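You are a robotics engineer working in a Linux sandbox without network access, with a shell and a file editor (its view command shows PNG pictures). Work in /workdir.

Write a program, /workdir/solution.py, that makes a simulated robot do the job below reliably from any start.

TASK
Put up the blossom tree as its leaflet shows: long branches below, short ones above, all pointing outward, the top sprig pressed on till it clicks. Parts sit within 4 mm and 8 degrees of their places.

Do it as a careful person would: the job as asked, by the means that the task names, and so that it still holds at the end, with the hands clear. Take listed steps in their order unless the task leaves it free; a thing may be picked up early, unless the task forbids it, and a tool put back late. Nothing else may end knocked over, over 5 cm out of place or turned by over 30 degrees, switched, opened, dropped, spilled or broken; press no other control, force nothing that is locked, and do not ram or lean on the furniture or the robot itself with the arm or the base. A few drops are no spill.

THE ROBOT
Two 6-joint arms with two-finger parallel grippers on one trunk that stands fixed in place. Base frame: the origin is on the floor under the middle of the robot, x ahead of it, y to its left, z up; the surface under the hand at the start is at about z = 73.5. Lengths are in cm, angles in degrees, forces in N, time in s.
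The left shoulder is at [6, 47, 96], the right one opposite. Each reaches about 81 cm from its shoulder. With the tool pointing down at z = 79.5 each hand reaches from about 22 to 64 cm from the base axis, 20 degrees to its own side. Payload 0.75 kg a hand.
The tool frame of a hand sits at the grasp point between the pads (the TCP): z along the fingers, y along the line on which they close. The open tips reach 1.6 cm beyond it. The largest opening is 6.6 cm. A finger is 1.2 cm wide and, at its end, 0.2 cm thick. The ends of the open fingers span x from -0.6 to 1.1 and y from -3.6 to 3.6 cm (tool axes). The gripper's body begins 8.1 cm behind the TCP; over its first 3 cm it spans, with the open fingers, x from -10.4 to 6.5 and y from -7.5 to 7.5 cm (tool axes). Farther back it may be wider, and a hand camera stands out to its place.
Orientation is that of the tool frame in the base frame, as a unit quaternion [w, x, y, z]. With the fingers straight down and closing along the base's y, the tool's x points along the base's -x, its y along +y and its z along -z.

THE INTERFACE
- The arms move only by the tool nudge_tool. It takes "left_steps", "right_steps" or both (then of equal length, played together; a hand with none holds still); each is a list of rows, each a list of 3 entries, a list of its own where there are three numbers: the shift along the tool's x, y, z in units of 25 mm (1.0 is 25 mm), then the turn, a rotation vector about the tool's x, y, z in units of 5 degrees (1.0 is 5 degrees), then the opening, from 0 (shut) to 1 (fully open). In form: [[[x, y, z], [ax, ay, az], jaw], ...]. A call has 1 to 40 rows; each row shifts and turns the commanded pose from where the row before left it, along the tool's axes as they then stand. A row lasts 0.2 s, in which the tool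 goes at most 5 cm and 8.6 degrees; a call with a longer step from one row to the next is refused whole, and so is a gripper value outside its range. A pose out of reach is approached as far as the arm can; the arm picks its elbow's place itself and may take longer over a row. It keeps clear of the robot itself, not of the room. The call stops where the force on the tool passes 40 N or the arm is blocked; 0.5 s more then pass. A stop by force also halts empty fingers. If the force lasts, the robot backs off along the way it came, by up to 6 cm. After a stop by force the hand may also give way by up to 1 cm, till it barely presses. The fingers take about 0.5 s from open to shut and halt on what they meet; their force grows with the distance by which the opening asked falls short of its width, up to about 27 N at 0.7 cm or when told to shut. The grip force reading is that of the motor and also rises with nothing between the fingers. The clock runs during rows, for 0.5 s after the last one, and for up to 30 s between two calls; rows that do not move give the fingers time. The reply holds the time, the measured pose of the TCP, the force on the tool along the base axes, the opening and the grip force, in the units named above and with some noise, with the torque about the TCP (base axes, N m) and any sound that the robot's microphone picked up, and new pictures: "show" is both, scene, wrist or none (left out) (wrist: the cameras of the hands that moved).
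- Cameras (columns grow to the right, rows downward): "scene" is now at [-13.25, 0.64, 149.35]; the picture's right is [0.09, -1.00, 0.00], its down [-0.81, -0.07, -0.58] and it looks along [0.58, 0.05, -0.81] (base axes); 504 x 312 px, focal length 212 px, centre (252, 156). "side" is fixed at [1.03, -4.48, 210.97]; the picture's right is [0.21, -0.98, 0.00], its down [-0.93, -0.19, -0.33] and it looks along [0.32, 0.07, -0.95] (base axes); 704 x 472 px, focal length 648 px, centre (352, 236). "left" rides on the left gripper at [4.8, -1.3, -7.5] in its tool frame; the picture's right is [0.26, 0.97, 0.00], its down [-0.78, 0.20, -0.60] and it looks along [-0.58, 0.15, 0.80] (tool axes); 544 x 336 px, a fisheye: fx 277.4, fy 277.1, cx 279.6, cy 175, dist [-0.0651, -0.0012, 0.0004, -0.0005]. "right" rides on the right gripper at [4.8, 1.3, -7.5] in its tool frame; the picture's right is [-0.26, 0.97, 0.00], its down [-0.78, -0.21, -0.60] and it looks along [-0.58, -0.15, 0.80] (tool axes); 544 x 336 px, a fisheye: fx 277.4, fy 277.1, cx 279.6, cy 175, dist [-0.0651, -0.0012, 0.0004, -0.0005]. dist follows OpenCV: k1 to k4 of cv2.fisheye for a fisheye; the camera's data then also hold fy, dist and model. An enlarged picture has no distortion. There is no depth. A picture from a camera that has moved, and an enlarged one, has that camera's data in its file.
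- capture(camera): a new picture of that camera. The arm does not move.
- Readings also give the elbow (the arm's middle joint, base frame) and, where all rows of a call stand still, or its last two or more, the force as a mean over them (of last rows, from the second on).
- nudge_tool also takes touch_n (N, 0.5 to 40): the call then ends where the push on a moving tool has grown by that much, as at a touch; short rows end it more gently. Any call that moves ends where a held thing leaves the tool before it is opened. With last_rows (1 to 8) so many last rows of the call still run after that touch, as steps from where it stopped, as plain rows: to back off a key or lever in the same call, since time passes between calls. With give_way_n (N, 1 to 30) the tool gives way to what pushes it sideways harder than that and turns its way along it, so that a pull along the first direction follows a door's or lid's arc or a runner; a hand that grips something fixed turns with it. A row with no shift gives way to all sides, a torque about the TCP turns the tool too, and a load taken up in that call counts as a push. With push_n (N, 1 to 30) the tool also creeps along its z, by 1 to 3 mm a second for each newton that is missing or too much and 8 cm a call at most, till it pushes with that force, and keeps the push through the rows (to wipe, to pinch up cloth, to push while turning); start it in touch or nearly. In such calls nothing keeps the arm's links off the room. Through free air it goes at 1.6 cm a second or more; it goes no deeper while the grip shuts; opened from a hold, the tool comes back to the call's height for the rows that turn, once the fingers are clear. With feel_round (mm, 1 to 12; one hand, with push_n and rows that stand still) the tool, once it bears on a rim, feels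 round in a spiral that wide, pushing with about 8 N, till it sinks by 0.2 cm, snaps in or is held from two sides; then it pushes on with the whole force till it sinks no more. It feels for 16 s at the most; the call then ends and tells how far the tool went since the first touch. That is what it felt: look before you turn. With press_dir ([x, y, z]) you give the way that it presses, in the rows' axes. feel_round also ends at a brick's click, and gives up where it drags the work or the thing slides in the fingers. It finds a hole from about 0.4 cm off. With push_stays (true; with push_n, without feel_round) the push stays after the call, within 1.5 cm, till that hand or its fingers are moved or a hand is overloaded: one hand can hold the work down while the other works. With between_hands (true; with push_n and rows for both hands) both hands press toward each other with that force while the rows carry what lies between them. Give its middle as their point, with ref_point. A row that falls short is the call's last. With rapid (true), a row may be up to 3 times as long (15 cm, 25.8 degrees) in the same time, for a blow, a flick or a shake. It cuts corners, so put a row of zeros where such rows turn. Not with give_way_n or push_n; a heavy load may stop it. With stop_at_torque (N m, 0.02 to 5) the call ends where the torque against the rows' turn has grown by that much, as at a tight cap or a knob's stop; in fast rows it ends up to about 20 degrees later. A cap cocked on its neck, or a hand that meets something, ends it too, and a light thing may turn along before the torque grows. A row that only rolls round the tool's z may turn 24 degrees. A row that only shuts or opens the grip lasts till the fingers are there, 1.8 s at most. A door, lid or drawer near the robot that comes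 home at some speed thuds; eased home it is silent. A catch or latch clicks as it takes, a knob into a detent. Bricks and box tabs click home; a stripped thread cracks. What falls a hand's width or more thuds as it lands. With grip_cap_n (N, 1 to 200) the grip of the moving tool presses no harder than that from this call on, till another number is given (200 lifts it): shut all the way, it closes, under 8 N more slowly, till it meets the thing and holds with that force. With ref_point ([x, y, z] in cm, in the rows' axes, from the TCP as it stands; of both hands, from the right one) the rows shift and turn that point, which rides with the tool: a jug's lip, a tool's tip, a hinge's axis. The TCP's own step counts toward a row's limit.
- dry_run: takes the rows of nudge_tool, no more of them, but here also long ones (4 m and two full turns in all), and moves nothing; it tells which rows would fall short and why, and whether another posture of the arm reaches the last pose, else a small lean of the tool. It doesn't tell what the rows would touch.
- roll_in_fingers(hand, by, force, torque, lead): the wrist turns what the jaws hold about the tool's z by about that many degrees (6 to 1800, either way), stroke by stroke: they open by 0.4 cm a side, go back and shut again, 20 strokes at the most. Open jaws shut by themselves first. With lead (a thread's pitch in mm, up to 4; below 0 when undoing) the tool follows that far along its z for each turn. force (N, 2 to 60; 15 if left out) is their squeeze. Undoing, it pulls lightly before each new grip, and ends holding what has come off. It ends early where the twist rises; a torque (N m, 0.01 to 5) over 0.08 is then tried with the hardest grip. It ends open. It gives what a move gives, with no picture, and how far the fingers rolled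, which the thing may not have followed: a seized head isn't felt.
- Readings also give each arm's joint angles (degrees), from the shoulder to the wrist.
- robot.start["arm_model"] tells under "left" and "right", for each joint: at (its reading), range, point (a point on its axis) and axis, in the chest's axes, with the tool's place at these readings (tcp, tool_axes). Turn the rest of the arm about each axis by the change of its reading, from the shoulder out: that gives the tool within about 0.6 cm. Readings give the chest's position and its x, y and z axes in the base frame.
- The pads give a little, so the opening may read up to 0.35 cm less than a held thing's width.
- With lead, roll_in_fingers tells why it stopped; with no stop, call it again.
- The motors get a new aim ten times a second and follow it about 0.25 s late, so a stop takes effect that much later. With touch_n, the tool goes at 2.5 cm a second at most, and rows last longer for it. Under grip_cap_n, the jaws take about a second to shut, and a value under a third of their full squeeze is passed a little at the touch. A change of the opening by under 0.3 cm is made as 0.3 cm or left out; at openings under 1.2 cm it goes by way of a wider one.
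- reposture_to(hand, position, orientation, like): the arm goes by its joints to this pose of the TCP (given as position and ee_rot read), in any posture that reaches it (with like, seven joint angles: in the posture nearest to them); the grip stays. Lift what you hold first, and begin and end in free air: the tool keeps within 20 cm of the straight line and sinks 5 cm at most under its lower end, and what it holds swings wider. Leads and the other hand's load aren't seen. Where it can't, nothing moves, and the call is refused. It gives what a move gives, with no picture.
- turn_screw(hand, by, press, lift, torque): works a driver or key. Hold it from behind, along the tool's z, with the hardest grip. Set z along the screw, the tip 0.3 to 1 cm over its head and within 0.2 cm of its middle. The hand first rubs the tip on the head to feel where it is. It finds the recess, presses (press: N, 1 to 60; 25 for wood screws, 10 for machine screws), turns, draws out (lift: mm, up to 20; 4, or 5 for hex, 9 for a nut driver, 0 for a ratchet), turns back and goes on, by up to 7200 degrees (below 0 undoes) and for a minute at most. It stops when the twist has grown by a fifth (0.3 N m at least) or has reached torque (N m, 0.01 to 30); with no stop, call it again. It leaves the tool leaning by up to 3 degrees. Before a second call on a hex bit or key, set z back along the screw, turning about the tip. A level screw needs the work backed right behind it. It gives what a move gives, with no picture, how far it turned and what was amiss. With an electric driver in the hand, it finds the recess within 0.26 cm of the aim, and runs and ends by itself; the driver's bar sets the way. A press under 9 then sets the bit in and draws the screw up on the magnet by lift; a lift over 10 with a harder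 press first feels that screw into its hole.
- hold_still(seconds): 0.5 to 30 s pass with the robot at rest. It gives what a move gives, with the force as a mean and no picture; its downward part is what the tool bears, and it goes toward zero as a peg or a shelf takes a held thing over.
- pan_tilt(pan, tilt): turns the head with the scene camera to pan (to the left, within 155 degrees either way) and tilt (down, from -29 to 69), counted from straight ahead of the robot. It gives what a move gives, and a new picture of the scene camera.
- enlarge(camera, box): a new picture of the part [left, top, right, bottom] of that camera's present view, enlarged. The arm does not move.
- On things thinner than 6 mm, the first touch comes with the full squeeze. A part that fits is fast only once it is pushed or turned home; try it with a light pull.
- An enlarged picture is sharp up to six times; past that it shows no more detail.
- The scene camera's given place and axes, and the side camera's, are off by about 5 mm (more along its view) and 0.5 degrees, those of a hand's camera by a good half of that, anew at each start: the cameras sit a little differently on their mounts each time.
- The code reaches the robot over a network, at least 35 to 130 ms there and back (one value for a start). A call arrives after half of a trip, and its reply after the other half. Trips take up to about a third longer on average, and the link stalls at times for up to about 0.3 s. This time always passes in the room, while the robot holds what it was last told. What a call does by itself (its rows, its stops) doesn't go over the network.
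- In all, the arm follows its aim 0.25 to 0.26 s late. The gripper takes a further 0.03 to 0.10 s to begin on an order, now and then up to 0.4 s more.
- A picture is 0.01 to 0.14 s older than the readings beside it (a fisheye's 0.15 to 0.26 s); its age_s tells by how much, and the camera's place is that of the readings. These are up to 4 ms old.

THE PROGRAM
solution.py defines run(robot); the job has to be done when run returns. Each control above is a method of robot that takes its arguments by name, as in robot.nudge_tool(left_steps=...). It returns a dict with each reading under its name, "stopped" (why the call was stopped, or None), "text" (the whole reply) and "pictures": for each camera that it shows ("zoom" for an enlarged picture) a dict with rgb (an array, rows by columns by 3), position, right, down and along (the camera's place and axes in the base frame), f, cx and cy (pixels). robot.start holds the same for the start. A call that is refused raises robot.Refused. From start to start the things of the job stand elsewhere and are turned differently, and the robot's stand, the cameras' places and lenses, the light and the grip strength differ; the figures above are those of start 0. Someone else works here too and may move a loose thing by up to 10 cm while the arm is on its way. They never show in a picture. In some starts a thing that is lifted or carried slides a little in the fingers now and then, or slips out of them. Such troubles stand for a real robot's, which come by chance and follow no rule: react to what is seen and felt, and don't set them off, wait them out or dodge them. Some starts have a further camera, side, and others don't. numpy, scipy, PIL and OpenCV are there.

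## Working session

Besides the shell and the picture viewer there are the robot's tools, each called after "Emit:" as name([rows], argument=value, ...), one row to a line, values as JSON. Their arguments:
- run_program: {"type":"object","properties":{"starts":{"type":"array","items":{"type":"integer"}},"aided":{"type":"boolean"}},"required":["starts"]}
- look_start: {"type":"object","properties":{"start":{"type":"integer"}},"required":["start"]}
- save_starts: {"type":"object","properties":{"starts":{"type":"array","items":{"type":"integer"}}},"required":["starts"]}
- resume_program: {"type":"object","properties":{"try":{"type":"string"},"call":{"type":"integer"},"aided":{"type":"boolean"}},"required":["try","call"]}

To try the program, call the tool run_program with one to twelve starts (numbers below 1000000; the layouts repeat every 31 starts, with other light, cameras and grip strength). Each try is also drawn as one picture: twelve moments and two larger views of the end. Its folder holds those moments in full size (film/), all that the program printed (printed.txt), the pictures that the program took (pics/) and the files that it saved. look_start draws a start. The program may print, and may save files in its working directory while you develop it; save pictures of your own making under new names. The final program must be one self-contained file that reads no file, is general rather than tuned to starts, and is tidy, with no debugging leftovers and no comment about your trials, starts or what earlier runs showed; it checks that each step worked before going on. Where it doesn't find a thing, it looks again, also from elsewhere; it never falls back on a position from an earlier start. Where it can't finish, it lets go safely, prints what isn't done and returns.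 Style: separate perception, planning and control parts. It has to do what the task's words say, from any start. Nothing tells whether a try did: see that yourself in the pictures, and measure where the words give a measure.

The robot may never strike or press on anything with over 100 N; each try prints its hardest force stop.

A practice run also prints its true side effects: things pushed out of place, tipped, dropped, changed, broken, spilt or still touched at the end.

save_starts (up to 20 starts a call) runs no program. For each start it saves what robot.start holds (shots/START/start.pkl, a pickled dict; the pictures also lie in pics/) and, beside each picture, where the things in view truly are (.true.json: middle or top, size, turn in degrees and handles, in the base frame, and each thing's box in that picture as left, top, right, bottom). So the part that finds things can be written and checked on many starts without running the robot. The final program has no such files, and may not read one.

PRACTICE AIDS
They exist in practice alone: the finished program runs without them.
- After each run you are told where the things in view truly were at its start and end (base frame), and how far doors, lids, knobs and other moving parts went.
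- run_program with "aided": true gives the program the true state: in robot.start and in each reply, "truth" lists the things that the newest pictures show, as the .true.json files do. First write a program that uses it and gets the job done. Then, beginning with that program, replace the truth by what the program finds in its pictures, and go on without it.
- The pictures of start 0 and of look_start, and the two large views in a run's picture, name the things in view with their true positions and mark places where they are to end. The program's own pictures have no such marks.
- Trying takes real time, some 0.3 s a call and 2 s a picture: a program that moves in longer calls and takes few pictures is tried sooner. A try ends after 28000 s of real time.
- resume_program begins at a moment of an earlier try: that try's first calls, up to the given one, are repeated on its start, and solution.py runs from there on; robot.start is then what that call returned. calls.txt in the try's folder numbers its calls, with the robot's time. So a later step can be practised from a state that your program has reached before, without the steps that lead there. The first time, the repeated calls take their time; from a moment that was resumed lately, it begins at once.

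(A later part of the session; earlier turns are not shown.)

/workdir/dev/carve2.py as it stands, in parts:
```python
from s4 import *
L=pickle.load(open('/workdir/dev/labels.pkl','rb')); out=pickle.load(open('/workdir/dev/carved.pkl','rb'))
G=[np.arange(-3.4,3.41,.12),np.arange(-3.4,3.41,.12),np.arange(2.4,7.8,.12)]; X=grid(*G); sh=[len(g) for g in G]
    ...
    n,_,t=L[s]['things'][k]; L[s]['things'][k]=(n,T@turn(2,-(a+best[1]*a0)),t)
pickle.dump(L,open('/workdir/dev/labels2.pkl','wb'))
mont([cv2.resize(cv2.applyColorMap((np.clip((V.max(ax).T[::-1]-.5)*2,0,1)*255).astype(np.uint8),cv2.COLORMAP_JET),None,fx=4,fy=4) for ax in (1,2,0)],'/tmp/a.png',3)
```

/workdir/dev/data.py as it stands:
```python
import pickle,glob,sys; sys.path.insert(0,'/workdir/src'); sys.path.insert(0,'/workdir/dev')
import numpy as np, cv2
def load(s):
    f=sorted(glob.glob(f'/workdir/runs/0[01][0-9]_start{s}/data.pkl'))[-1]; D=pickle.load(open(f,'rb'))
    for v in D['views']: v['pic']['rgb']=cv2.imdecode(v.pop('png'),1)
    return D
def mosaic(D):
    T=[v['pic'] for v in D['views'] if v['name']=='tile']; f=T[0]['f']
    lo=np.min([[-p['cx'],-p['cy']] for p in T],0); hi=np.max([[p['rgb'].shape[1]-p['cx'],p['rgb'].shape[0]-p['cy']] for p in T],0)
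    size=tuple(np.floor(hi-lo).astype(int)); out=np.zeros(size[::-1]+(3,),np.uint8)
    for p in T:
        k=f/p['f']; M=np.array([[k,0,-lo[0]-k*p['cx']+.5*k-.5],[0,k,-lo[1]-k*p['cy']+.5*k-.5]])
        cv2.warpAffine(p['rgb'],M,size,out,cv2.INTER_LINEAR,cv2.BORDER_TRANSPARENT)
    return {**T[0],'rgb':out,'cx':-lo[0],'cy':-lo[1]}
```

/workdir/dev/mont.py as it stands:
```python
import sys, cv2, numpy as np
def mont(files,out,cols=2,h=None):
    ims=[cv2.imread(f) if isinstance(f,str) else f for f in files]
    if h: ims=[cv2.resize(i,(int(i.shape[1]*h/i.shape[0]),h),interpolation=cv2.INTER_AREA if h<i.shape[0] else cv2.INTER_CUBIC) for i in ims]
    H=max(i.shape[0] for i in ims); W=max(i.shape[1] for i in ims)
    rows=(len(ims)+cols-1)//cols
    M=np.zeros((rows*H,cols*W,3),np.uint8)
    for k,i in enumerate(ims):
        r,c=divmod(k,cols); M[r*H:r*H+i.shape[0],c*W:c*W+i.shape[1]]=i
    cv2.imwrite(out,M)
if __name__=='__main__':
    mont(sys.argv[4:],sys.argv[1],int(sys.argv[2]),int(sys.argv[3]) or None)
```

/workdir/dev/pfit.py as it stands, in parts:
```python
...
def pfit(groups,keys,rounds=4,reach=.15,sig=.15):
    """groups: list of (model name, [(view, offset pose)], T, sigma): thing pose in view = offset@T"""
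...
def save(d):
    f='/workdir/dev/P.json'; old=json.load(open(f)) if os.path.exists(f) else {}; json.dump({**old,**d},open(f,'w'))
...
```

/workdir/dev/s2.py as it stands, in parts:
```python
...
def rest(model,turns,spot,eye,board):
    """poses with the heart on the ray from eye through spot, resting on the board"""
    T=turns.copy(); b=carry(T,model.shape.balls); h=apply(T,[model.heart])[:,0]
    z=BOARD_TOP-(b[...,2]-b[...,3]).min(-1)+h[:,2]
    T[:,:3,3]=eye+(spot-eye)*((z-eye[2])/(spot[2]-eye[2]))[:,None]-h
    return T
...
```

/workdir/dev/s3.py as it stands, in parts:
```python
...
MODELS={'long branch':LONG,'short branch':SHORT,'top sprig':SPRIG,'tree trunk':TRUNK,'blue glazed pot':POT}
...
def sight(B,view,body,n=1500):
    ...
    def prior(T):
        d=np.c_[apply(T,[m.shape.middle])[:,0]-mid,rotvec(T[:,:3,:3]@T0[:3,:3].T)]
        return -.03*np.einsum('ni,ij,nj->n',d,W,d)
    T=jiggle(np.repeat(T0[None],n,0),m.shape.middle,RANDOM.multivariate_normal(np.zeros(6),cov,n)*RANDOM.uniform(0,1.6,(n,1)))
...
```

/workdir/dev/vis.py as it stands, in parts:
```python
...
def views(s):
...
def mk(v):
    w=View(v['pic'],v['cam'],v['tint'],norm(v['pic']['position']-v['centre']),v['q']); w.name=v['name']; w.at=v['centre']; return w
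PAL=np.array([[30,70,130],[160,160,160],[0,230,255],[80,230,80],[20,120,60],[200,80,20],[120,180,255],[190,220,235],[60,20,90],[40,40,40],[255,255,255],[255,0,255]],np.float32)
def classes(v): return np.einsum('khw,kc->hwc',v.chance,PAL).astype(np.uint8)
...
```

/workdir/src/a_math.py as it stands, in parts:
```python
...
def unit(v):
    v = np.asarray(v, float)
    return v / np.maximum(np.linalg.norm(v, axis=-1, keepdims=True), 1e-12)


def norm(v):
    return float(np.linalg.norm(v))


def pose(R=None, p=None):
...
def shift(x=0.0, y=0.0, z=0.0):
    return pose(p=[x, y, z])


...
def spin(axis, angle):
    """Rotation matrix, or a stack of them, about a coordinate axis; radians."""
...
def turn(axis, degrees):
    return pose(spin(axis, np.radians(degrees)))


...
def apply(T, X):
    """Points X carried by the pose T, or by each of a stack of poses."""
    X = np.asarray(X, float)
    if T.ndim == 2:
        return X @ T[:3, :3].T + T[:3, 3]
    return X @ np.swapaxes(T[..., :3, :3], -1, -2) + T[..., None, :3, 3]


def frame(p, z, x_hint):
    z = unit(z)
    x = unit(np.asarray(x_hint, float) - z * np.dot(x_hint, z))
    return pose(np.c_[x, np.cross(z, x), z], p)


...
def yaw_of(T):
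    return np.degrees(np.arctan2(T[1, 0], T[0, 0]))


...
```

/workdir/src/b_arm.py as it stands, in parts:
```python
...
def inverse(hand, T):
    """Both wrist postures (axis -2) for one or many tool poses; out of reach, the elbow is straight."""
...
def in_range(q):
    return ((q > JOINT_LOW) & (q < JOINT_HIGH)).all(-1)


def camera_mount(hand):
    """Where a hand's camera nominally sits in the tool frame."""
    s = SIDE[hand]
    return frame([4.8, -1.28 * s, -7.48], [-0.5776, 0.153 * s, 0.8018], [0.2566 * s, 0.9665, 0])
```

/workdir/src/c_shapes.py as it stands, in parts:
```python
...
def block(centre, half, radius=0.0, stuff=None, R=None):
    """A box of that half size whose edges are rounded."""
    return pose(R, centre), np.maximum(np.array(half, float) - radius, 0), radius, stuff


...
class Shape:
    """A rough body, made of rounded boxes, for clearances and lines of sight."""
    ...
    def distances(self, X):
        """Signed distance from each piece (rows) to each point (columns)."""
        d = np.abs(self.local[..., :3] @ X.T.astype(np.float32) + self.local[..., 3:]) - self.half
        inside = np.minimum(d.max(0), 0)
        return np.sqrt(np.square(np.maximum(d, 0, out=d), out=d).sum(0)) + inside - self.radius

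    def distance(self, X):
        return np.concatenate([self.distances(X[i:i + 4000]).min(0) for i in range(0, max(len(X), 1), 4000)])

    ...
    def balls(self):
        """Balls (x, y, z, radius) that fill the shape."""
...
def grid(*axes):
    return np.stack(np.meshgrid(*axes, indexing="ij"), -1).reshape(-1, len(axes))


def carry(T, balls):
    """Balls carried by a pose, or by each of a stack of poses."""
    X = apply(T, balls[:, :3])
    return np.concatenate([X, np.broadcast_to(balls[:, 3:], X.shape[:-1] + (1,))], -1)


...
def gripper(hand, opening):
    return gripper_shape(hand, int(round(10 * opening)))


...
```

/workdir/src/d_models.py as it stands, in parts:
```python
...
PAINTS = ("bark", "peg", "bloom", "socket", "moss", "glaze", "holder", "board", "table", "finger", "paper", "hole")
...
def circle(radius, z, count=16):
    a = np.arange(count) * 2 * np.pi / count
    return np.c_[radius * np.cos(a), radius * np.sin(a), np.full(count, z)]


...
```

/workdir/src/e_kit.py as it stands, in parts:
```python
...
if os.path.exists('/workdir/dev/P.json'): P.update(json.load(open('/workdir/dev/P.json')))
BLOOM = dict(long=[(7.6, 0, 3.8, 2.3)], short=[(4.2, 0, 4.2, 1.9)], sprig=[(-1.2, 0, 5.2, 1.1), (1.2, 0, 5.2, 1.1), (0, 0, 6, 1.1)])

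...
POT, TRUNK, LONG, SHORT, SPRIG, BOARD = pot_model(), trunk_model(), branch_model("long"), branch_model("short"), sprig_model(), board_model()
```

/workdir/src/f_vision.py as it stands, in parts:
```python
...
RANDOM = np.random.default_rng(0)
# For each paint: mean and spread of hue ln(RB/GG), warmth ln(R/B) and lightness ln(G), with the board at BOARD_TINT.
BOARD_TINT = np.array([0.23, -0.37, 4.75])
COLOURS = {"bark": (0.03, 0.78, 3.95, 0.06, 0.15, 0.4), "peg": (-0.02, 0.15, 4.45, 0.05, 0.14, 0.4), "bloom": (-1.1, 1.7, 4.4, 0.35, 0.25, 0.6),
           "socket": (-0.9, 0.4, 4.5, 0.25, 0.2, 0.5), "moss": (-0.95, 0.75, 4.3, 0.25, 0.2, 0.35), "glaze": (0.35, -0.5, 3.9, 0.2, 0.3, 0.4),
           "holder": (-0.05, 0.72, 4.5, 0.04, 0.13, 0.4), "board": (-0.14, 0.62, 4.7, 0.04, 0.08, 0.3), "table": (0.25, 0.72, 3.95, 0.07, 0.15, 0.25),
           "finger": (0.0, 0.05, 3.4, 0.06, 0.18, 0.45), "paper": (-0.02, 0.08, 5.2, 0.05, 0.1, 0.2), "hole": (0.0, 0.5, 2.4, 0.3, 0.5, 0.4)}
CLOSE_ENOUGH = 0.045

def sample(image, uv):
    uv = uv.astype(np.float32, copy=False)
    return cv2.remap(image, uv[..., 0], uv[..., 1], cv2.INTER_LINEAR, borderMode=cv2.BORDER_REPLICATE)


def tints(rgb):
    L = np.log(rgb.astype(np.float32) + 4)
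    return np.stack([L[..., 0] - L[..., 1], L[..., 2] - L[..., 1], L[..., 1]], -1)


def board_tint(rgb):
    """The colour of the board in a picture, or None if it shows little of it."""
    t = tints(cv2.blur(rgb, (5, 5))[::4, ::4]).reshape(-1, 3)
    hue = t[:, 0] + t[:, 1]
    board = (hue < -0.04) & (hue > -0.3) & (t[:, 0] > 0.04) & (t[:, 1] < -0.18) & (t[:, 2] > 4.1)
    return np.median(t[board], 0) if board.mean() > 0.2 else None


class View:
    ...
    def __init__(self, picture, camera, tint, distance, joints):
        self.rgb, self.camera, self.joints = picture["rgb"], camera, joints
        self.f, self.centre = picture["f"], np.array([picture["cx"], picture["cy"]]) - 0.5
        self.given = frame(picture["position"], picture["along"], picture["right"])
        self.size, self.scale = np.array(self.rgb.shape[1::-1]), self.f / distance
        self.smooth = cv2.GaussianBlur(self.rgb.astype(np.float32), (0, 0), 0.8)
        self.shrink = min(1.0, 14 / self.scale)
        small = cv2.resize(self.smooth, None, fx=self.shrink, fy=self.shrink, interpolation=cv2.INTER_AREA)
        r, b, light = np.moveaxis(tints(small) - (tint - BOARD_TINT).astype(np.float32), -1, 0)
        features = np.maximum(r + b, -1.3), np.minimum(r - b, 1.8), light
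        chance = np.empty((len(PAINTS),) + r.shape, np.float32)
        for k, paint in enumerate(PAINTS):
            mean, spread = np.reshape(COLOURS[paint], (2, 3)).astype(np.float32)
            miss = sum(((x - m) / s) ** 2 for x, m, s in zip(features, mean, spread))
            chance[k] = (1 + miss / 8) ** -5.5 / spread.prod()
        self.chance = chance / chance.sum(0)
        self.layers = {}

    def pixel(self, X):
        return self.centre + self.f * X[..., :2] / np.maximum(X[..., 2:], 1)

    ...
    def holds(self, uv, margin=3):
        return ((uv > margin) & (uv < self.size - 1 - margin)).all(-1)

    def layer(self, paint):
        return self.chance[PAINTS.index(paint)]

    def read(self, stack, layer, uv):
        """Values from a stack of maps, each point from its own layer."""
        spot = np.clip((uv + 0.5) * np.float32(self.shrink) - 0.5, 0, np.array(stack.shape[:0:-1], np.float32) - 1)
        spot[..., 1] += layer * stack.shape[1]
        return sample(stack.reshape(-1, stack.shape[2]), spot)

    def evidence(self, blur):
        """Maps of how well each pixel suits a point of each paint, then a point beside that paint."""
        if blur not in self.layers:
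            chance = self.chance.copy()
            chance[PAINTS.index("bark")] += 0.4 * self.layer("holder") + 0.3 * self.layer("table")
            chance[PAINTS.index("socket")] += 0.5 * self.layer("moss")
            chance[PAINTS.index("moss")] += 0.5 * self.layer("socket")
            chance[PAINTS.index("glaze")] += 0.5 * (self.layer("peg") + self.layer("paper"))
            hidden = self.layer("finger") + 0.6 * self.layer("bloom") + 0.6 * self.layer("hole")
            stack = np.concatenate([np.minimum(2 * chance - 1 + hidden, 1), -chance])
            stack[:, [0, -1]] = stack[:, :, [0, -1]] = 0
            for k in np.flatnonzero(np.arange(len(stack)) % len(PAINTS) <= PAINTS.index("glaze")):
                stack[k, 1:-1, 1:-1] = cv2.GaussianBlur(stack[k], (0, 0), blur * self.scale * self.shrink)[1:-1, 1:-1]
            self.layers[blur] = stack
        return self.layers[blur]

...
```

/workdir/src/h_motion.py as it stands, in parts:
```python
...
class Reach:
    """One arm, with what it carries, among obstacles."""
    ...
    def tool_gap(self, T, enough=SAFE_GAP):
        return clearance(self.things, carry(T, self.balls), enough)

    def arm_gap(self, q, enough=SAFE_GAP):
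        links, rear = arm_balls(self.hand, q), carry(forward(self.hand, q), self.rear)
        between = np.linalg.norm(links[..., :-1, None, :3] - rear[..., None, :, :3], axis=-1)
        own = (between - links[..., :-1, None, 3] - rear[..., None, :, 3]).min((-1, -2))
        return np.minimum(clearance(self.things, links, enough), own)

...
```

View /tmp/a.png

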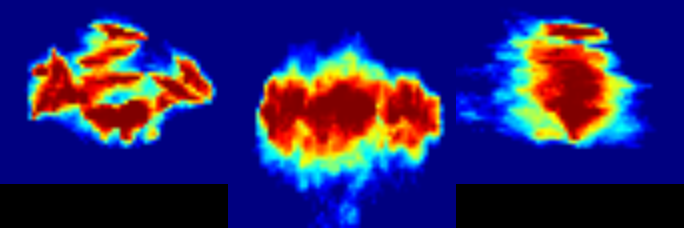

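```bash
cd /workdir; cat > dev/balls.py <<'E'
from s4 import *
out=pickle.load(open('/workdir/dev/carved.pkl','rb')); res={}
for n,cnt,th in (('long',12,.76),('short',8,.72),('sprig',6,.7)):
    G,V=out[n]; X=grid(*G); v=V.ravel(); k=v>.45; X=X[k]; w=np.where(v[k]>th,(v[k]-th)*6,(v[k]-th)*2)
    if n=='sprig': w=np.where(np.abs(X[:,1])>1.1,-1,w)
    ok=X[w>.3]; B=np.c_[ok[RANDOM.choice(len(ok),cnt)],np.full(cnt,.6)]
    def ins(b): return ((X-b[:3])**2).sum(1)<b[3]**2
    def val(b,free): m=ins(b); return w[m&free].sum()-.6*max(0,4.19*b[3]**3/.12**3-m.sum())
    I=np.array([ins(b) for b in B])
    for it in range(14):
        for i in range(cnt):
            free=I.sum(0)-I[i]==0; cur=val(B[i],free); rest=X[free&(w>.3)]
            for t in range(70):
                c=B[i]+RANDOM.normal(size=4)*[.15,.15,.15,.08] if t>15 or not len(rest) else np.r_[rest[RANDOM.integers(len(rest))],.65]; c[3]=np.clip(c[3],.55,1.7); x=val(c,free)
                if x>cur: B[i],cur=c,x
            I[i]=ins(B[i])
    print(n,(I.any(0)&(v[k]>.85)).sum()/(v[k]>.85).sum(),(B[:,:3]-B[:,3:]).min(0),(B[:,:3]+B[:,3:]).max(0),X[v[k]>.88].min(0),X[v[k]>.88].max(0))
    res[n]=[tuple(round(float(x),1) for x in b) for b in B[np.argsort(B[:,0])]]
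print(res)
s=open('/workdir/src/e_kit.py').read(); import re
s=re.sub(r'BLOOM = dict.*',"BLOOM = "+repr(res),s) if 'BLOOM = dict' in s else re.sub(r'BLOOM = \{.*',"BLOOM = "+repr(res),s); open('/workdir/src/e_kit.py','w').write(s)
E
dev/py dev/balls.py
cat > dev/colours.py <<'E'
from s4 import *
L=pickle.load(open('/workdir/dev/labels2.pkl','rb')); M={m.name:m for m in MODELS.values()}
def render(w,C,things,uv,shrink):
    d=unit(w.ray(uv))@C[:3,:3].T; eye=C[:3,3]; t=np.full(len(d),4.); lab=np.full(len(d),-1); marg=np.full(len(d),9.)
    for it in range(50):
        X=eye+d*t[:,None]; best=np.full(len(d),99.); pl=np.zeros(len(d),int)
        for sh,T in things:
            D=sh.distances(apply(inv(T),X)); k=D.argmin(0); dd=D.min(0); p=np.array([PAINTS.index(x[3] or 'finger') for x in sh.pieces])[k]
            pl=np.where(dd<best,p,pl); best=np.minimum(best,dd)
        t+=np.maximum(best,0)*(best>.02)
    return np.where(best<.05,pl,-1),X
F={}
for s in L:
    D=views(s); things=[(M[n].shape,T) for n,T,t in L[s]['things'] if T is not None]+[(BOARD.shape,L[s]['board'])]
    Tb=L[s]['board']; things+=[(Shape([block([0,-20,-3],[33,60,2.1],0,'table'),block([20,0,13],[10.5,22,14],0,'paper')]),Tb)]
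    todo=[(mk(D['V'][i]),C,D['V'][i]['tint']) for i,k,C,q in L[s]['views'][::2] if q[0]>.7]
    ts=board_tint(D['S'].rgb); todo+=[(D['S'],L[s]['scene'],ts)]*3
    if s in (10,12): todo=[t for t in todo if t[0].camera=='right']
    for w,C,tint in todo:
        th=things+([(gripper(w.camera,6.6),C@inv(camera_mount(w.camera)@L[s]['cal'][w.camera]))] if w.camera in HANDS else [])
        th=[(Shape([p for p in sh.pieces if norm(apply(T,p[0][:3,3])-C[:3,3])>3.5]),T) for sh,T in th]
        u=[RANDOM.uniform(0,1,(150,2))*w.size]
        for sh,T in things[:-2]:
            b=sh.balls[RANDOM.integers(len(sh.balls),size=40)]; Y=apply(inv(C)@T,b[:,:3]+RANDOM.normal(size=(40,3))*b[:,3:]*.4); u.append(w.pixel(Y[Y[:,2]>3]))
        b=BOARD.shape.balls[BOARD.shape.balls[:,2]>.5]; Y=apply(inv(C)@Tb,b[RANDOM.integers(len(b),size=80),:3]); u.append(w.pixel(Y[Y[:,2]>3]))
        u=np.concatenate(u); u=u[w.holds(u)]; r=.15*w.scale
        lab=[render(w,C,th,u+o,1)[0] for o in ([0,0],[r,r],[-r,r],[0,-1.3*r])]; ok=(np.array(lab)==lab[0]).all(0)&(lab[0]>=0)
        t=tints(sample(w.smooth,u[None]))[0]-(tint-BOARD_TINT)
        for l,x in zip(lab[0][ok],t[ok]): F.setdefault((PAINTS[l],w.camera=='scene'),[]).append(x)
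F={k:np.array(v) for k,v in F.items()}; pickle.dump(F,open('/workdir/dev/pix.pkl','wb'))
E
time dev/py dev/colours.py; cat > /tmp/t.py <<'E'
from vis import *
import pickle
F=pickle.load(open('/workdir/dev/pix.pkl','rb'))
cols=dict(zip(PAINTS,PAL)); ims=[]
for (a,b,ra,rb) in ((0,1,(-.5,.5),(-.5,1.4)),(1,2,(-.5,1.4),(2.5,5.6)),(0,2,(-.5,.5),(2.5,5.6))):
    im=np.full((450,450,3),255,np.uint8)
    for (p,sc),t in F.items():
        if p in('paper','bloom','moss','socket'): continue
        f=np.c_[t[:,0]+t[:,1],t[:,0]-t[:,1],t[:,2]][RANDOM.permutation(len(t))[:700]]
        c=dict(bark=(0,0,0),holder=(0,140,255),board=(0,200,0),table=(0,0,255),peg=(255,0,255),finger=(150,150,150),glaze=(255,0,0))[p]
        for x in f: cv2.circle(im,(int((x[a]-ra[0])/(ra[1]-ra[0])*450),int(450-(x[b]-rb[0])/(rb[1]-rb[0])*450)),1,c,-1)
    ims.append(im)
mont(ims,'/tmp/a.png',3)
for (p,sc),t in sorted(F.items()):
    f=np.c_[t[:,0]+t[:,1],t[:,0]-t[:,1],t[:,2]]; print(p,sc,len(f),np.median(f,0),(np.percentile(f,84,0)-np.percentile(f,16,0))/2)
E
dev/py /tmp/t.py
```

```text
long 0.972255649150956 [ 4.53 -2.9   1.85] [11.01  3.05  6.53] [ 4.46 -2.92  1.92] [11.18  3.08  6.6 ]
short 0.9623809523809523 [ 2.46 -2.33  2.47] [6.69 1.66 6.6 ] [ 2.44 -2.28  2.54] [6.52 1.68 6.26]
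sprig 0.9391833188531712 [-2.6  -1.09  3.66] [2.81 1.26 7.37] [-2.44 -1.12  3.72] [2.84 1.04 7.08]
{'long': [(5.7, 0.4, 4.3, 1.0), (5.7, -0.0, 3.6, 1.2), (6.3, 0.8, 5.5, 1.1), (6.4, 0.5, 2.9, 1.1), (6.5, 0.1, 3.9, 1.7), (7.3, -1.3, 4.6, 1.2), (7.4, 1.2, 4.0, 1.3), (7.9, 2.2, 4.5, 0.8), (8.4, -0.2, 4.1, 1.2), (8.4, -2.1, 5.7, 0.8), (8.5, 1.2, 3.5, 0.6), (10.2, -0.5, 4.1, 0.8)], 'short': [(3.6, -1.0, 3.5, 0.8), (3.7, 0.3, 4.5, 1.2), (3.9, 0.7, 5.6, 1.0), (4.2, -0.3, 3.5, 1.1), (4.4, 0.7, 3.5, 1.0), (4.8, -1.5, 4.2, 0.8), (5.3, -1.4, 3.8, 0.6), (6.1, 1.1, 3.6, 0.6)], 'sprig': [(-1.6, -0.0, 5.2, 1.0), (-0.4, -0.3, 5.8, 0.8), (0.1, -0.4, 6.6, 0.7), (0.1, 0.5, 6.5, 0.6), (0.1, 0.2, 4.8, 1.1), (1.9, -0.1, 5.3, 0.9)]}
bark False 3436 [-0.07  0.74  4.05] [0.03 0.08 0.29]
bark True 2608 [-0.07  0.72  4.17] [0.03 0.04 0.16]
bloom False 1866 [-1.27  1.99  4.33] [0.61 0.59 0.45]
bloom True 1206 [-1.13  1.75  4.47] [0.48 0.46 0.41]
board False 4817 [-0.14  0.6   4.77] [0.02 0.04 0.16]
board True 428 [-0.14  0.59  4.8 ] [0.02 0.04 0.14]
finger False 3108 [-0.01  0.26  3.53] [0.06 0.22 0.42]
glaze False 288 [ 0.22 -0.18  4.14] [0.13 0.31 0.37]
glaze True 28 [ 0.26 -0.43  4.15] [0.04 0.15 0.27]
holder False 1249 [-0.14  0.75  4.32] [0.05 0.14 0.37]
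holder True 839 [-0.13  0.71  4.53] [0.03 0.06 0.27]
moss False 1129 [-0.88  0.56  4.52] [0.06 0.04 0.13]
moss True 581 [-0.88  0.56  4.52] [0.05 0.04 0.09]
paper False 436 [-0.05  0.18  5.01] [0.06 0.21 0.54]
paper True 182 [-0.04  0.17  5.19] [0.05 0.18 0.42]
peg False 413 [-0.05  0.19  4.5 ] [0.02 0.06 0.23]
peg True 332 [-0.04  0.18  4.49] [0.02 0.07 0.2 ]
socket False 382 [-0.98  0.39  4.4 ] [0.09 0.12 0.39]
socket True 113 [-0.98  0.38  4.73] [0.07 0.04 0.17]
table False 1779 [0.11 0.77 4.04] [0.04 0.15 0.18]
table True 737 [0.09 0.91 3.99] [0.04 0.23 0.22]
real	0m18.291s
user	0m17.979s
sys	0m0.408s
```

View /tmp/a.png

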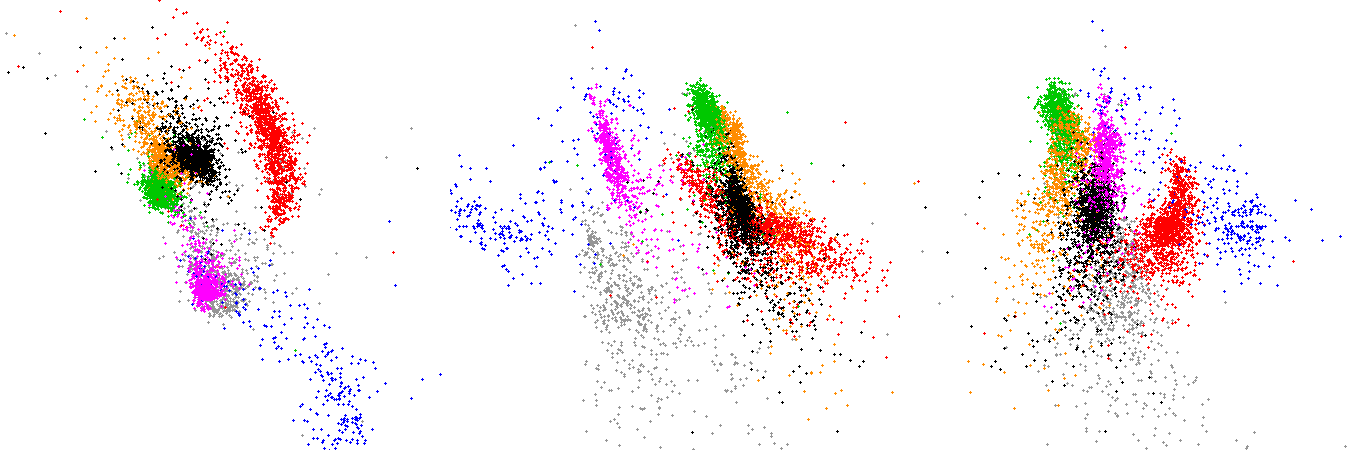

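```bash
cd /workdir; cat > dev/colfit.py <<'E'
from vis import *
import pickle,re
F=pickle.load(open('/workdir/dev/pix.pkl','rb')); out={}
for p in PAINTS[:-1]:
    t=np.concatenate([v for (q,sc),v in F.items() if q==p]); f=np.c_[t[:,2],np.minimum(t[:,0]-t[:,1],1.8),np.maximum(t[:,0]+t[:,1],-1.3)]
    if p in('bloom','socket','moss'): f=f[f[:,2]<-.45]
    if p=='paper': f=f[f[:,0]>4.7]
    if p=='finger': f=f[f[:,0]<4.3]
    if p=='glaze': f=f[f[:,2]>.05]
    f=f+RANDOM.normal(size=f.shape)*([.15,.04,.015] if p not in('bloom','moss','socket') else [.2,.12,.12])
    w=np.ones(len(f))
    for it in range(20):
        m=np.average(f,0,w); C=((f-m).T*w)@(f-m)/len(f); d=np.einsum('ni,ij,nj->n',f-m,np.linalg.inv(C),f-m); w=11/(8+d)
    Lc=np.linalg.cholesky(C); s=np.diag(Lc); U=np.linalg.inv(Lc/s)
    out[p]=tuple(round(float(x),3 if i==5 else 2) for i,x in enumerate(np.r_[m,s,-U[1,0],-U[2,0],-U[2,1]]))
out['hole']=(2.3,0.6,-0.1,0.35,0.5,0.3,0,0,0)
txt='COLOURS = {\n'+''.join(f'    "{k}": {v},\n' for k,v in out.items())+'}\n'; print(txt)
s=open('/workdir/src/f_vision.py').read(); a=s.index('COLOURS = {'); b=s.index('CLOSE_ENOUGH'); open('/workdir/src/f_vision.py','w').write(s[:a]+txt+s[b:])
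E
python - <<'E'
s=open('/workdir/src/f_vision.py').read()
s=s.replace('''        features = np.maximum(r + b, -1.3), np.minimum(r - b, 1.8), light
''','''        features = light, np.minimum(r - b, 1.8), np.maximum(r + b, -1.3)
''')
s=s.replace('''            mean, spread = np.reshape(COLOURS[paint], (2, 3)).astype(np.float32)
            miss = sum(((x - m) / s) ** 2 for x, m, s in zip(features, mean, spread))
''','''            mean, spread, slope = np.reshape(COLOURS[paint], (3, 3)).astype(np.float32)
            light, warmth, hue = (x - m for x, m in zip(features, mean))
            miss = sum((x / s) ** 2 for x, s in zip((light, warmth - slope[0] * light, hue - slope[1] * light - slope[2] * warmth), spread))
''')
s=s.replace('''# For each paint: mean and spread of hue ln(RB/GG), warmth ln(R/B) and lightness ln(G), with the board at BOARD_TINT.''','''# For each paint, with the board at BOARD_TINT: mean and spread of lightness ln(G), warmth ln(R/B) and hue ln(RB/GG),
# then the slopes of warmth on lightness, of hue on lightness and of hue on warmth.''')
s=s.replace('''+= 0.4 * self.layer("holder") + 0.3 * self.layer("table")''','''+= 0.25 * self.layer("holder") + 0.15 * self.layer("table")''')
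open('/workdir/src/f_vision.py','w').write(s)
E
dev/py dev/colfit.py; cat > /tmp/t.py <<'E'
from vis import *
ims=[]
for s,ii in ((13,(0,10,15,23)),(19,(3,16,28,33)),(10,(1,8,22,30))):
    D=views(s)
    for i in ii: w=mk(D['V'][i]); ims+=[cv2.resize(w.rgb[:,:,::-1],(230,230)),cv2.resize(classes(w),(230,230))]
mont(ims,'/tmp/a.png',6); a=cv2.imread('/tmp/a.png'); b=classes(D['S']); b=cv2.resize(b,None,fx=a.shape[1]/b.shape[1]*.8,fy=a.shape[1]/b.shape[1]*.8); b=np.pad(b,((0,0),(0,a.shape[1]-b.shape[1]),(0,0))); cv2.imwrite('/tmp/a.png',np.r_[a,b[:450]])
E
dev/py /tmp/t.py
```

```text
COLOURS = {
    "bark": (4.08, 0.74, -0.07, 0.27, 0.07, 0.03, -0.14, -0.0, -0.16),
    "peg": (4.49, 0.2, -0.04, 0.24, 0.07, 0.024, -0.19, -0.0, -0.09),
    "bloom": (4.44, 1.72, -1.16, 0.41, 0.19, 0.182, 0.03, -0.15, -0.71),
    "socket": (4.47, 0.42, -0.98, 0.42, 0.15, 0.151, -0.13, 0.04, -0.07),
    "moss": (4.52, 0.55, -0.87, 0.23, 0.12, 0.124, 0.02, -0.05, -0.16),
    "glaze": (4.09, -0.27, 0.24, 0.24, 0.21, 0.045, 0.08, -0.1, -0.15),
    "holder": (4.38, 0.76, -0.14, 0.36, 0.08, 0.034, -0.21, 0.01, -0.23),
    "board": (4.75, 0.6, -0.14, 0.21, 0.05, 0.022, -0.07, -0.03, -0.11),
    "table": (4.03, 0.81, 0.1, 0.23, 0.14, 0.032, -0.39, -0.01, -0.17),
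    "finger": (3.52, 0.28, -0.01, 0.37, 0.15, 0.054, -0.18, -0.04, -0.15),
    "paper": (5.19, 0.17, -0.05, 0.22, 0.06, 0.023, -0.1, -0.0, -0.22),
    "hole": (2.3, 0.6, -0.1, 0.35, 0.5, 0.3, 0, 0, 0),
}
```

View /tmp/a.png

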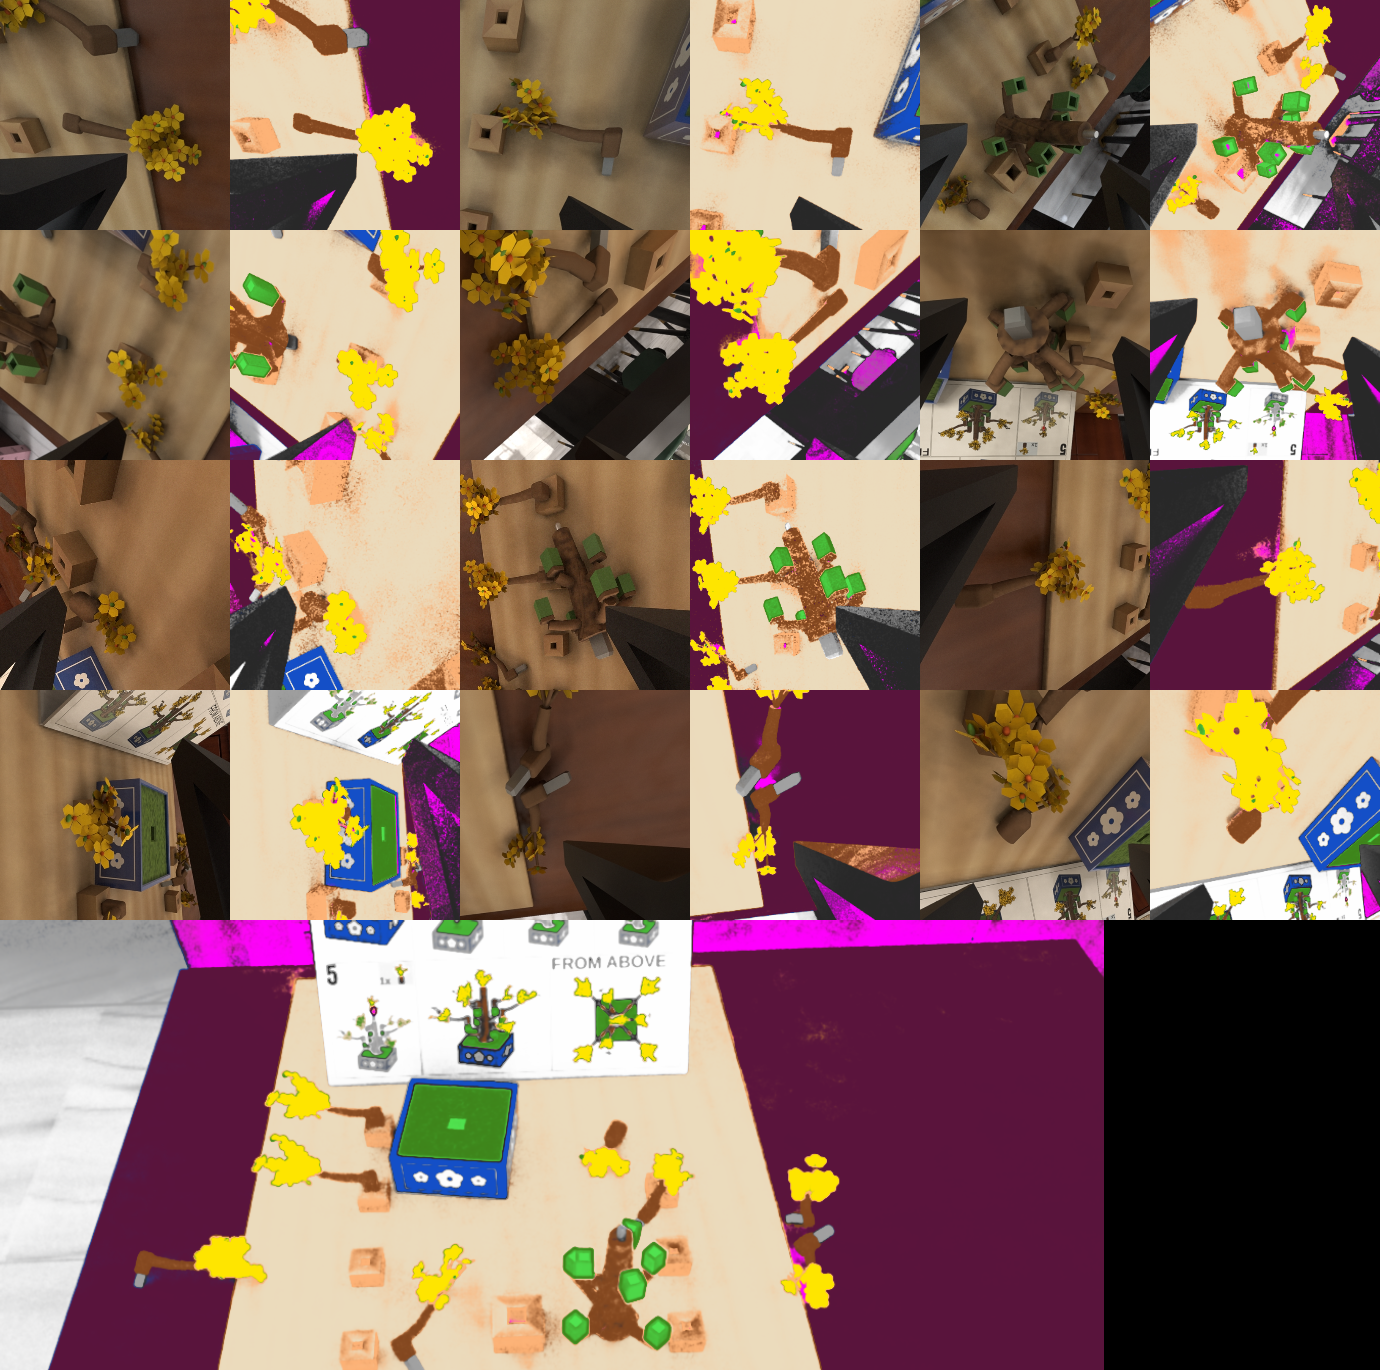

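```bash
cd /workdir; cat > src/i_grasps.py <<'E'
from h_motion import *
from e_kit import *

PLAY = 1.3


class Grasps:
    """All the ways to hold one kind of part: tool poses in the part's frame, with width, site and drawback."""

    def __init__(self, model, sites):
        rows = []
        for site, (point, axis, width, step, depths, drawback) in enumerate(sites):
            base = frame(point, axis, [1, 0, 0.01])
            for azimuth in np.arange(0, 180 if step else 1, step or 1):
                for lean in range(0, 360, 15):
                    for depth in depths:
                        G = base @ turn(2, azimuth) @ turn(1, lean) @ shift(z=depth - 1.6)
                        cost = drawback + 0.8 * (depths[0] - depth)
                        rows += [(G, width, site, cost), (G @ turn(2, 180), width, site, cost)]
        self.model = model
        self.tool, self.width, self.site, self.cost = (np.array(column) for column in zip(*rows))
        self.point = np.array([site[0] for site in sites], float)[self.site]
        gaps = np.array([self.own_gap(G, width) for G, width in zip(self.tool, self.width)])
        self.cost = self.cost + 2 * np.maximum(0.45 - gaps, 0)
        for name in ("tool", "width", "site", "cost", "point"):
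            setattr(self, name, getattr(self, name)[gaps > 0.1])

    def own_gap(self, G, width):
        """How far the part stays from the hand that comes up to it and shuts, where it is not to be touched."""
        part = carry(inv(G), self.model.shape.balls)
        shut = gripper("left", width + 0.5).distance(part[:, :3]) - part[:, 3]
        coming = np.concatenate([part + [0, 0, back, 0] for back in (0, 1.5, 3)])
        return min(shut.min() + 0.25, (gripper("left", width + PLAY).distance(coming[:, :3]) - coming[:, 3]).min())


@lru_cache(maxsize=None)
def grasps_for(model):
    peg = ([0, 0, -1.3], UP, 0.8, 90, (0.6,), 0.3)
    knob = ([0, 0, 1.3], UP, 1.4, 0, (0.8, 0.4), 0.0)
    sites = {"long": [knob, peg, ([1.7, 0, 1.73], [1, 0, 0.09], 1.04, 15, (0.6,), 0.7), ([3.0, 0, 1.94], [1, 0, 0.33], 0.97, 30, (0.6,), 1.5)],
             "short": [knob, peg, ([1.65, 0, 1.9], [1, 0, 0.45], 1.0, 15, (0.6,), 0.9)],
             "sprig": [([0, 0, 1.2], UP, 2.1, 10, (0.9, 0.6), 0.0)],
             "trunk": [([0, 0, 14.6], UP, 2.15, 15, (0.9,), 0.0), ([0, 0, 8.6], UP, 2.7, 15, (1.0,), 0.3), ([0, 0, 1.3], UP, 1.6, 90, (0.9,), 1.0)]}
    return Grasps(model, sites[model.name])
E
cat > dev/layouts.py <<'E'
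import json,glob,numpy as np
def layout(s):
    out={}
    for f in glob.glob(f'/workdir/shots/{s}/pics/*.true.json'):
        d=json.load(open(f)); d=d['things'] if isinstance(d,dict) else d
        for t in d: out[(t['name'],tuple(t.get('centre',t.get('middle',[0]))))]=t
    return list(out.values())
if __name__=='__main__':
    for s in range(20):
        L=layout(s); print(s,[(t['name'][:6],t['centre'][:2],t.get('yaw')) for t in L if any(k in t['name'] for k in('pot','board','leaflet'))])
E
dev/py dev/layouts.py; cat > /tmp/t.py <<'E'
from i_grasps import *
import time
for m in (LONG,SHORT,SPRIG,TRUNK):
    t=time.time(); g=grasps_for(m); print(m.name,len(g.tool),np.bincount(g.site),round(time.time()-t,1),len(m.shape.balls))
print(len(gripper('left',2).balls))
E
dev/py /tmp/t.py
```

```text
0 [('blue g', [54.2, 0.1], 177.0), ('blosso', [62.1, 3.5], -89.0)]
1 [('blue g', [54.0, -4.1], -107.0), ('blosso', [61.1, -1.7], -92.0)]
2 [('blue g', [53.9, 2.0], -90.0), ('blosso', [59.9, 2.0], -90.0)]
3 [('blue g', [47.0, 2.4], -12.0), ('blosso', [57.1, 3.1], -92.0)]
4 [('blue g', [56.6, -32.9], -120.0)]
5 [('blue g', [54.2, -8.7], -89.0), ('blosso', [60.2, -8.6], -89.0)]
6 [('blue g', [48.7, -1.5], -92.0), ('blosso', [54.7, -1.7], -92.0), ('blosso', [74.6, -2.3], -92.0)]
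7 [('blue g', [49.3, 2.2], -176.0), ('blosso', [56.3, -3.8], -93.0)]
8 [('blue g', [48.8, 1.6], 136.0), ('blosso', [57.7, 1.9], -88.0)]
9 [('blue g', [51.6, 4.8], 95.0), ('blosso', [55.3, -0.4], -87.0), ('blosso', [75.2, 0.6], -87.0)]
10 [('blue g', [54.8, 5.0], -98.0), ('blosso', [55.7, -0.7], -90.0)]
11 [('blue g', [54.2, -9.9], -90.0), ('blosso', [60.2, -9.9], -90.0)]
12 [('blue g', [48.5, 0.8], 91.0), ('blosso', [56.2, -5.7], -90.0), ('blosso', [76.1, -5.5], -90.0)]
13 [('blue g', [60.2, -7.2], -3.0), ('blosso', [59.9, -1.5], -88.0)]
14 [('blue g', [50.6, 6.5], 75.0), ('blosso', [56.0, 3.2], -92.0)]
15 [('blue g', [53.8, -0.9], -90.0), ('blosso', [59.8, -1.0], -90.0)]
16 [('blue g', [61.3, -14.6], -23.0), ('blosso', [60.9, -4.1], -92.0)]
17 [('blue g', [53.7, -4.5], -105.0), ('blosso', [59.9, -1.7], -88.0)]
18 [('blue g', [49.7, -7.2], 30.0), ('blosso', [55.0, -4.9], -89.0)]
19 [('blue g', [63.9, -15.2], 75.0), ('blosso', [62.4, -7.7], -88.0)]
long 508 [ 76  70 224 138] 0.1 45
short 361 [ 74  73 214] 0.1 37
sprig 1366 [1366] 0.1 20
trunk 348 [288   8  52] 0.7 458
156
```

```bash
cd /workdir; cat > dev/feas.py <<'E'
from i_grasps import *
from layouts import layout
import time,itertools,sys
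np.set_printoptions(precision=2,suppress=True,linewidth=170)
def put_ok(hand,g,T,things,gap=.25):
    tool=T@g.tool; ok=np.zeros(len(tool),bool); qs=np.zeros((len(tool),6))
    q=inverse(hand,tool); q2=inverse(hand,shift(z=3.2)@tool)
    good=in_range(q)&in_range(q2)&(np.abs(q[...,4])>np.radians(10))&(q[...,2]>np.radians(28))&(q2[...,2]>np.radians(28))
    idx=np.flatnonzero(good.any(1)); qq=q[idx,good[idx].argmax(1)]
    for w in np.unique(g.width):
        k=g.width[idx]==w
        if not k.any(): continue
        R=Reach(hand,things,w+.7); i=idx[k]
        gp=np.minimum(R.tool_gap(tool[i],1),R.arm_gap(qq[k],1)-.5)
        for M in (shift(z=1.5)@tool[i],shift(z=3)@tool[i],tool[i]@shift(z=-2)): gp=np.minimum(gp,R.tool_gap(M,1))
        ok[i]=gp>gap
    return ok
for s in map(int,sys.argv[1:]):
    L=layout(s); pot=[t for t in L if 'pot' in t['name']][0]; b=[t for t in L if t['name'].startswith('blosso')]
    bc=min([t['centre'] for t in b]) if b else [66.3,-8.2]
    Tp=pose(spin(2,np.radians(pot['yaw'])),[*pot['centre'][:2],BOARD_TOP]); Tb=shift(*bc[:2],BOARD_TOP)
    base=[(BOARD.shape,Tb),(Shape([block([20,0,13],[10,21,13.5])]),Tb),(POT.shape,Tp)]
    print('start',s,[round(norm(Tp[:2,3]-SHOULDER[h][:2])) for h in HANDS]); t0=time.time()
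    for o in range(4):
        Tt=Tp@turn(2,90*o)@shift(z=2.1); th=base+[(TRUNK.shape,Tt)]; txt=''
        for k,S in enumerate(SOCKETS):
            if k<4 and o: continue
            m=LONG if k<4 else SHORT; g=grasps_for(m); oth=[(LONG.shape,Tt@SOCKETS[j]) for j in range(4) if j!=k]
            a=[put_ok(h,g,Tt@S,th+(oth if k>3 else [])) for h in HANDS]
            txt+=f' {(yaw_of(Tt@S))%360:3.0f}°:'+'/'.join(f'{(x&(g.site==0)).sum()}k{(x&(g.site>1)).sum()}s' for x in a)
        print('  ',txt)
E
dev/py dev/feas.py 0 2 4 8 13 19
```

```text
start 0 [67, 67]
    222°:0k54s/4k38s 312°:0k0s/0k43s  42°:0k40s/0k0s 132°:3k35s/0k41s 177°:0k0s/0k2s 287°:2k7s/0k3s  67°:0k5s/0k7s
    267°:0k8s/0k0s  17°:0k10s/2k7s 157°:0k4s/0k5s
    357°:0k6s/0k8s 107°:0k2s/0k11s 247°:0k16s/0k4s
     87°:0k3s/0k6s 197°:0k3s/0k2s 337°:0k7s/0k18s
start 2 [66, 69]
    315°:0k0s/0k45s  45°:0k43s/0k0s 135°:4k51s/0k36s 225°:0k51s/3k28s 270°:0k8s/0k0s  20°:0k12s/2k5s 160°:0k6s/0k2s
      0°:0k8s/0k4s 110°:0k2s/0k11s 250°:0k18s/0k4s
     90°:0k5s/0k4s 200°:0k3s/0k0s 340°:0k9s/0k18s
    180°:0k3s/0k0s 290°:2k7s/0k2s  70°:0k7s/0k5s
start 4 [95, 53]
    285°:0k0s/7k81s  15°:0k0s/0k22s 105°:0k0s/7k64s 195°:0k0s/3k119s 240°:0k0s/10k16s 350°:0k0s/14k31s 130°:0k0s/14k23s
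    330°:0k0s/10k20s  80°:0k0s/16k29s 220°:0k0s/10k21s
     60°:0k0s/10k24s 170°:0k0s/10k17s 310°:0k0s/14k32s
    150°:0k0s/10k18s 260°:0k0s/14k19s  40°:0k0s/12k34s
start 8 [62, 65]
    181°:7k69s/7k59s 271°:0k12s/7k52s   1°:0k17s/0k18s  91°:8k53s/0k7s 136°:1k0s/0k8s 246°:0k13s/2k0s  26°:0k13s/0k12s
    226°:0k10s/1k0s 336°:6k20s/0k9s 116°:2k0s/0k11s
    316°:1k7s/0k6s  66°:0k14s/4k9s 206°:0k16s/0k0s
     46°:0k12s/1k5s 156°:2k0s/0k13s 296°:4k16s/0k16s
start 13 [77, 67]
     42°:0k2s/0k0s 132°:0k0s/0k48s 222°:0k8s/4k39s 312°:0k0s/0k45s 357°:0k0s/0k5s 107°:0k0s/0k11s 247°:0k0s/0k6s
     87°:0k0s/0k7s 197°:0k0s/0k0s 337°:0k0s/0k13s
    177°:0k0s/0k0s 287°:0k0s/0k3s  67°:0k0s/0k7s
    267°:0k0s/0k3s  17°:0k1s/2k6s 157°:0k0s/0k4s
start 19 [85, 66]
    120°:0k0s/0k52s 210°:0k0s/4k37s 300°:0k0s/0k53s  30°:0k0s/0k0s  75°:0k0s/0k8s 185°:0k0s/0k2s 325°:0k0s/0k18s
    165°:0k0s/0k2s 275°:0k0s/0k3s  55°:0k0s/0k7s
    255°:0k0s/0k3s   5°:0k0s/2k6s 145°:0k0s/0k5s
    345°:0k0s/0k7s  95°:0k0s/0k11s 235°:0k0s/0k6s
```

```bash
cd /workdir; cat > dev/pfit2.py <<'E'
from pfit import *
L=pickle.load(open('/workdir/dev/labels2.pkl','rb')); G=[]; Gs=[]; Gb=[]
for s in (13,19,4,16,17):
    D=views(s); V={i:(mk(D['V'][i]),C,k,q) for i,k,C,q in L[s]['views']}
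    for k,(n,T,t) in enumerate(L[s]['things']):
        for w,C,kk,q in V.values():
            if kk==k and q[0]>.7 and n in('long','short'): G.append([n,[(w,C)],T])
            if kk==k and q[0]>.7 and n=='sprig': Gs.append([n,[(w,C)],T])
    Gb.append(['board',[(w,C) for w,C,k,q in list(V.values())[::2] if q[0]>.7 and w.camera=='left'],L[s]['board']])
    Gb.append(['board',[(w,C) for w,C,k,q in list(V.values())[::2] if q[0]>.7 and w.camera=='right'],L[s]['board']])
    Gb.append(['board',[(D['S'],L[s]['scene'])],L[s]['board']])
save(pfit(G,['gw','gl','gt','gc','kx','ky','kh','kc','z0','lx1','lz1','lz2','x1','z1','z2','r0','r1','r2'],4,sig=.05))
save(pfit(Gs,['cr','cr1','ch','cr2','ch2'],4,sig=.1))
save(pfit(Gb,['hx','hs','hy','sx','ss','sy','hh','hb','hi','hI','tx','ty','tb','th','ti','tI'],6,reach=.4))
E
dev/py dev/pfit2.py
```

```text
round 0 quality 0.88
round 1 quality 0.89
round 2 quality 0.894
round 3 quality 0.896
{'gw': '0.404±0.002', 'gl': '2.002±0.011', 'gt': '0.281±0.006', 'gc': '0.251±0.014', 'kx': '0.704±0.004', 'ky': '0.700±0.004', 'kh': '2.202±0.012', 'kc': '0.308±0.008', 'z0': '1.611±0.012', 'lx1': '2.591±0.029', 'lz1': '1.797±0.014', 'lz2': '2.596±0.021', 'x1': '1.477±0.025', 'z1': '1.828±0.015', 'z2': '2.604±0.019', 'r0': '0.536±0.005', 'r1': '0.489±0.003', 'r2': '0.391±0.004'}
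round 0 quality 0.929
round 1 quality 0.942
round 2 quality 0.948
round 3 quality 0.948
{'cr': '1.041±0.012', 'cr1': '1.051±0.012', 'ch': '2.201±0.027', 'cr2': '0.423±0.019', 'ch2': '2.991±0.034'}
round 0 quality 0.135
round 1 quality 0.239
round 2 quality 0.307
round 3 quality 0.328
round 4 quality 0.348
round 5 quality 0.36
{'hx': '-25.589±0.003', 'hs': '9.202±0.001', 'hy': '14.554±0.002', 'sx': '-24.685±0.004', 'ss': '8.475±0.003', 'sy': '-15.541±0.002', 'hh': '2.188±0.002', 'hb': '1.523±0.001', 'hi': '0.431±0.002', 'hI': '0.114±0.004', 'tx': '-23.569±0.003', 'ty': '0.023±0.003', 'tb': '2.278±0.001', 'th': '2.905±0.004', 'ti': '0.860±0.004', 'tI': '0.195±0.010'}
```

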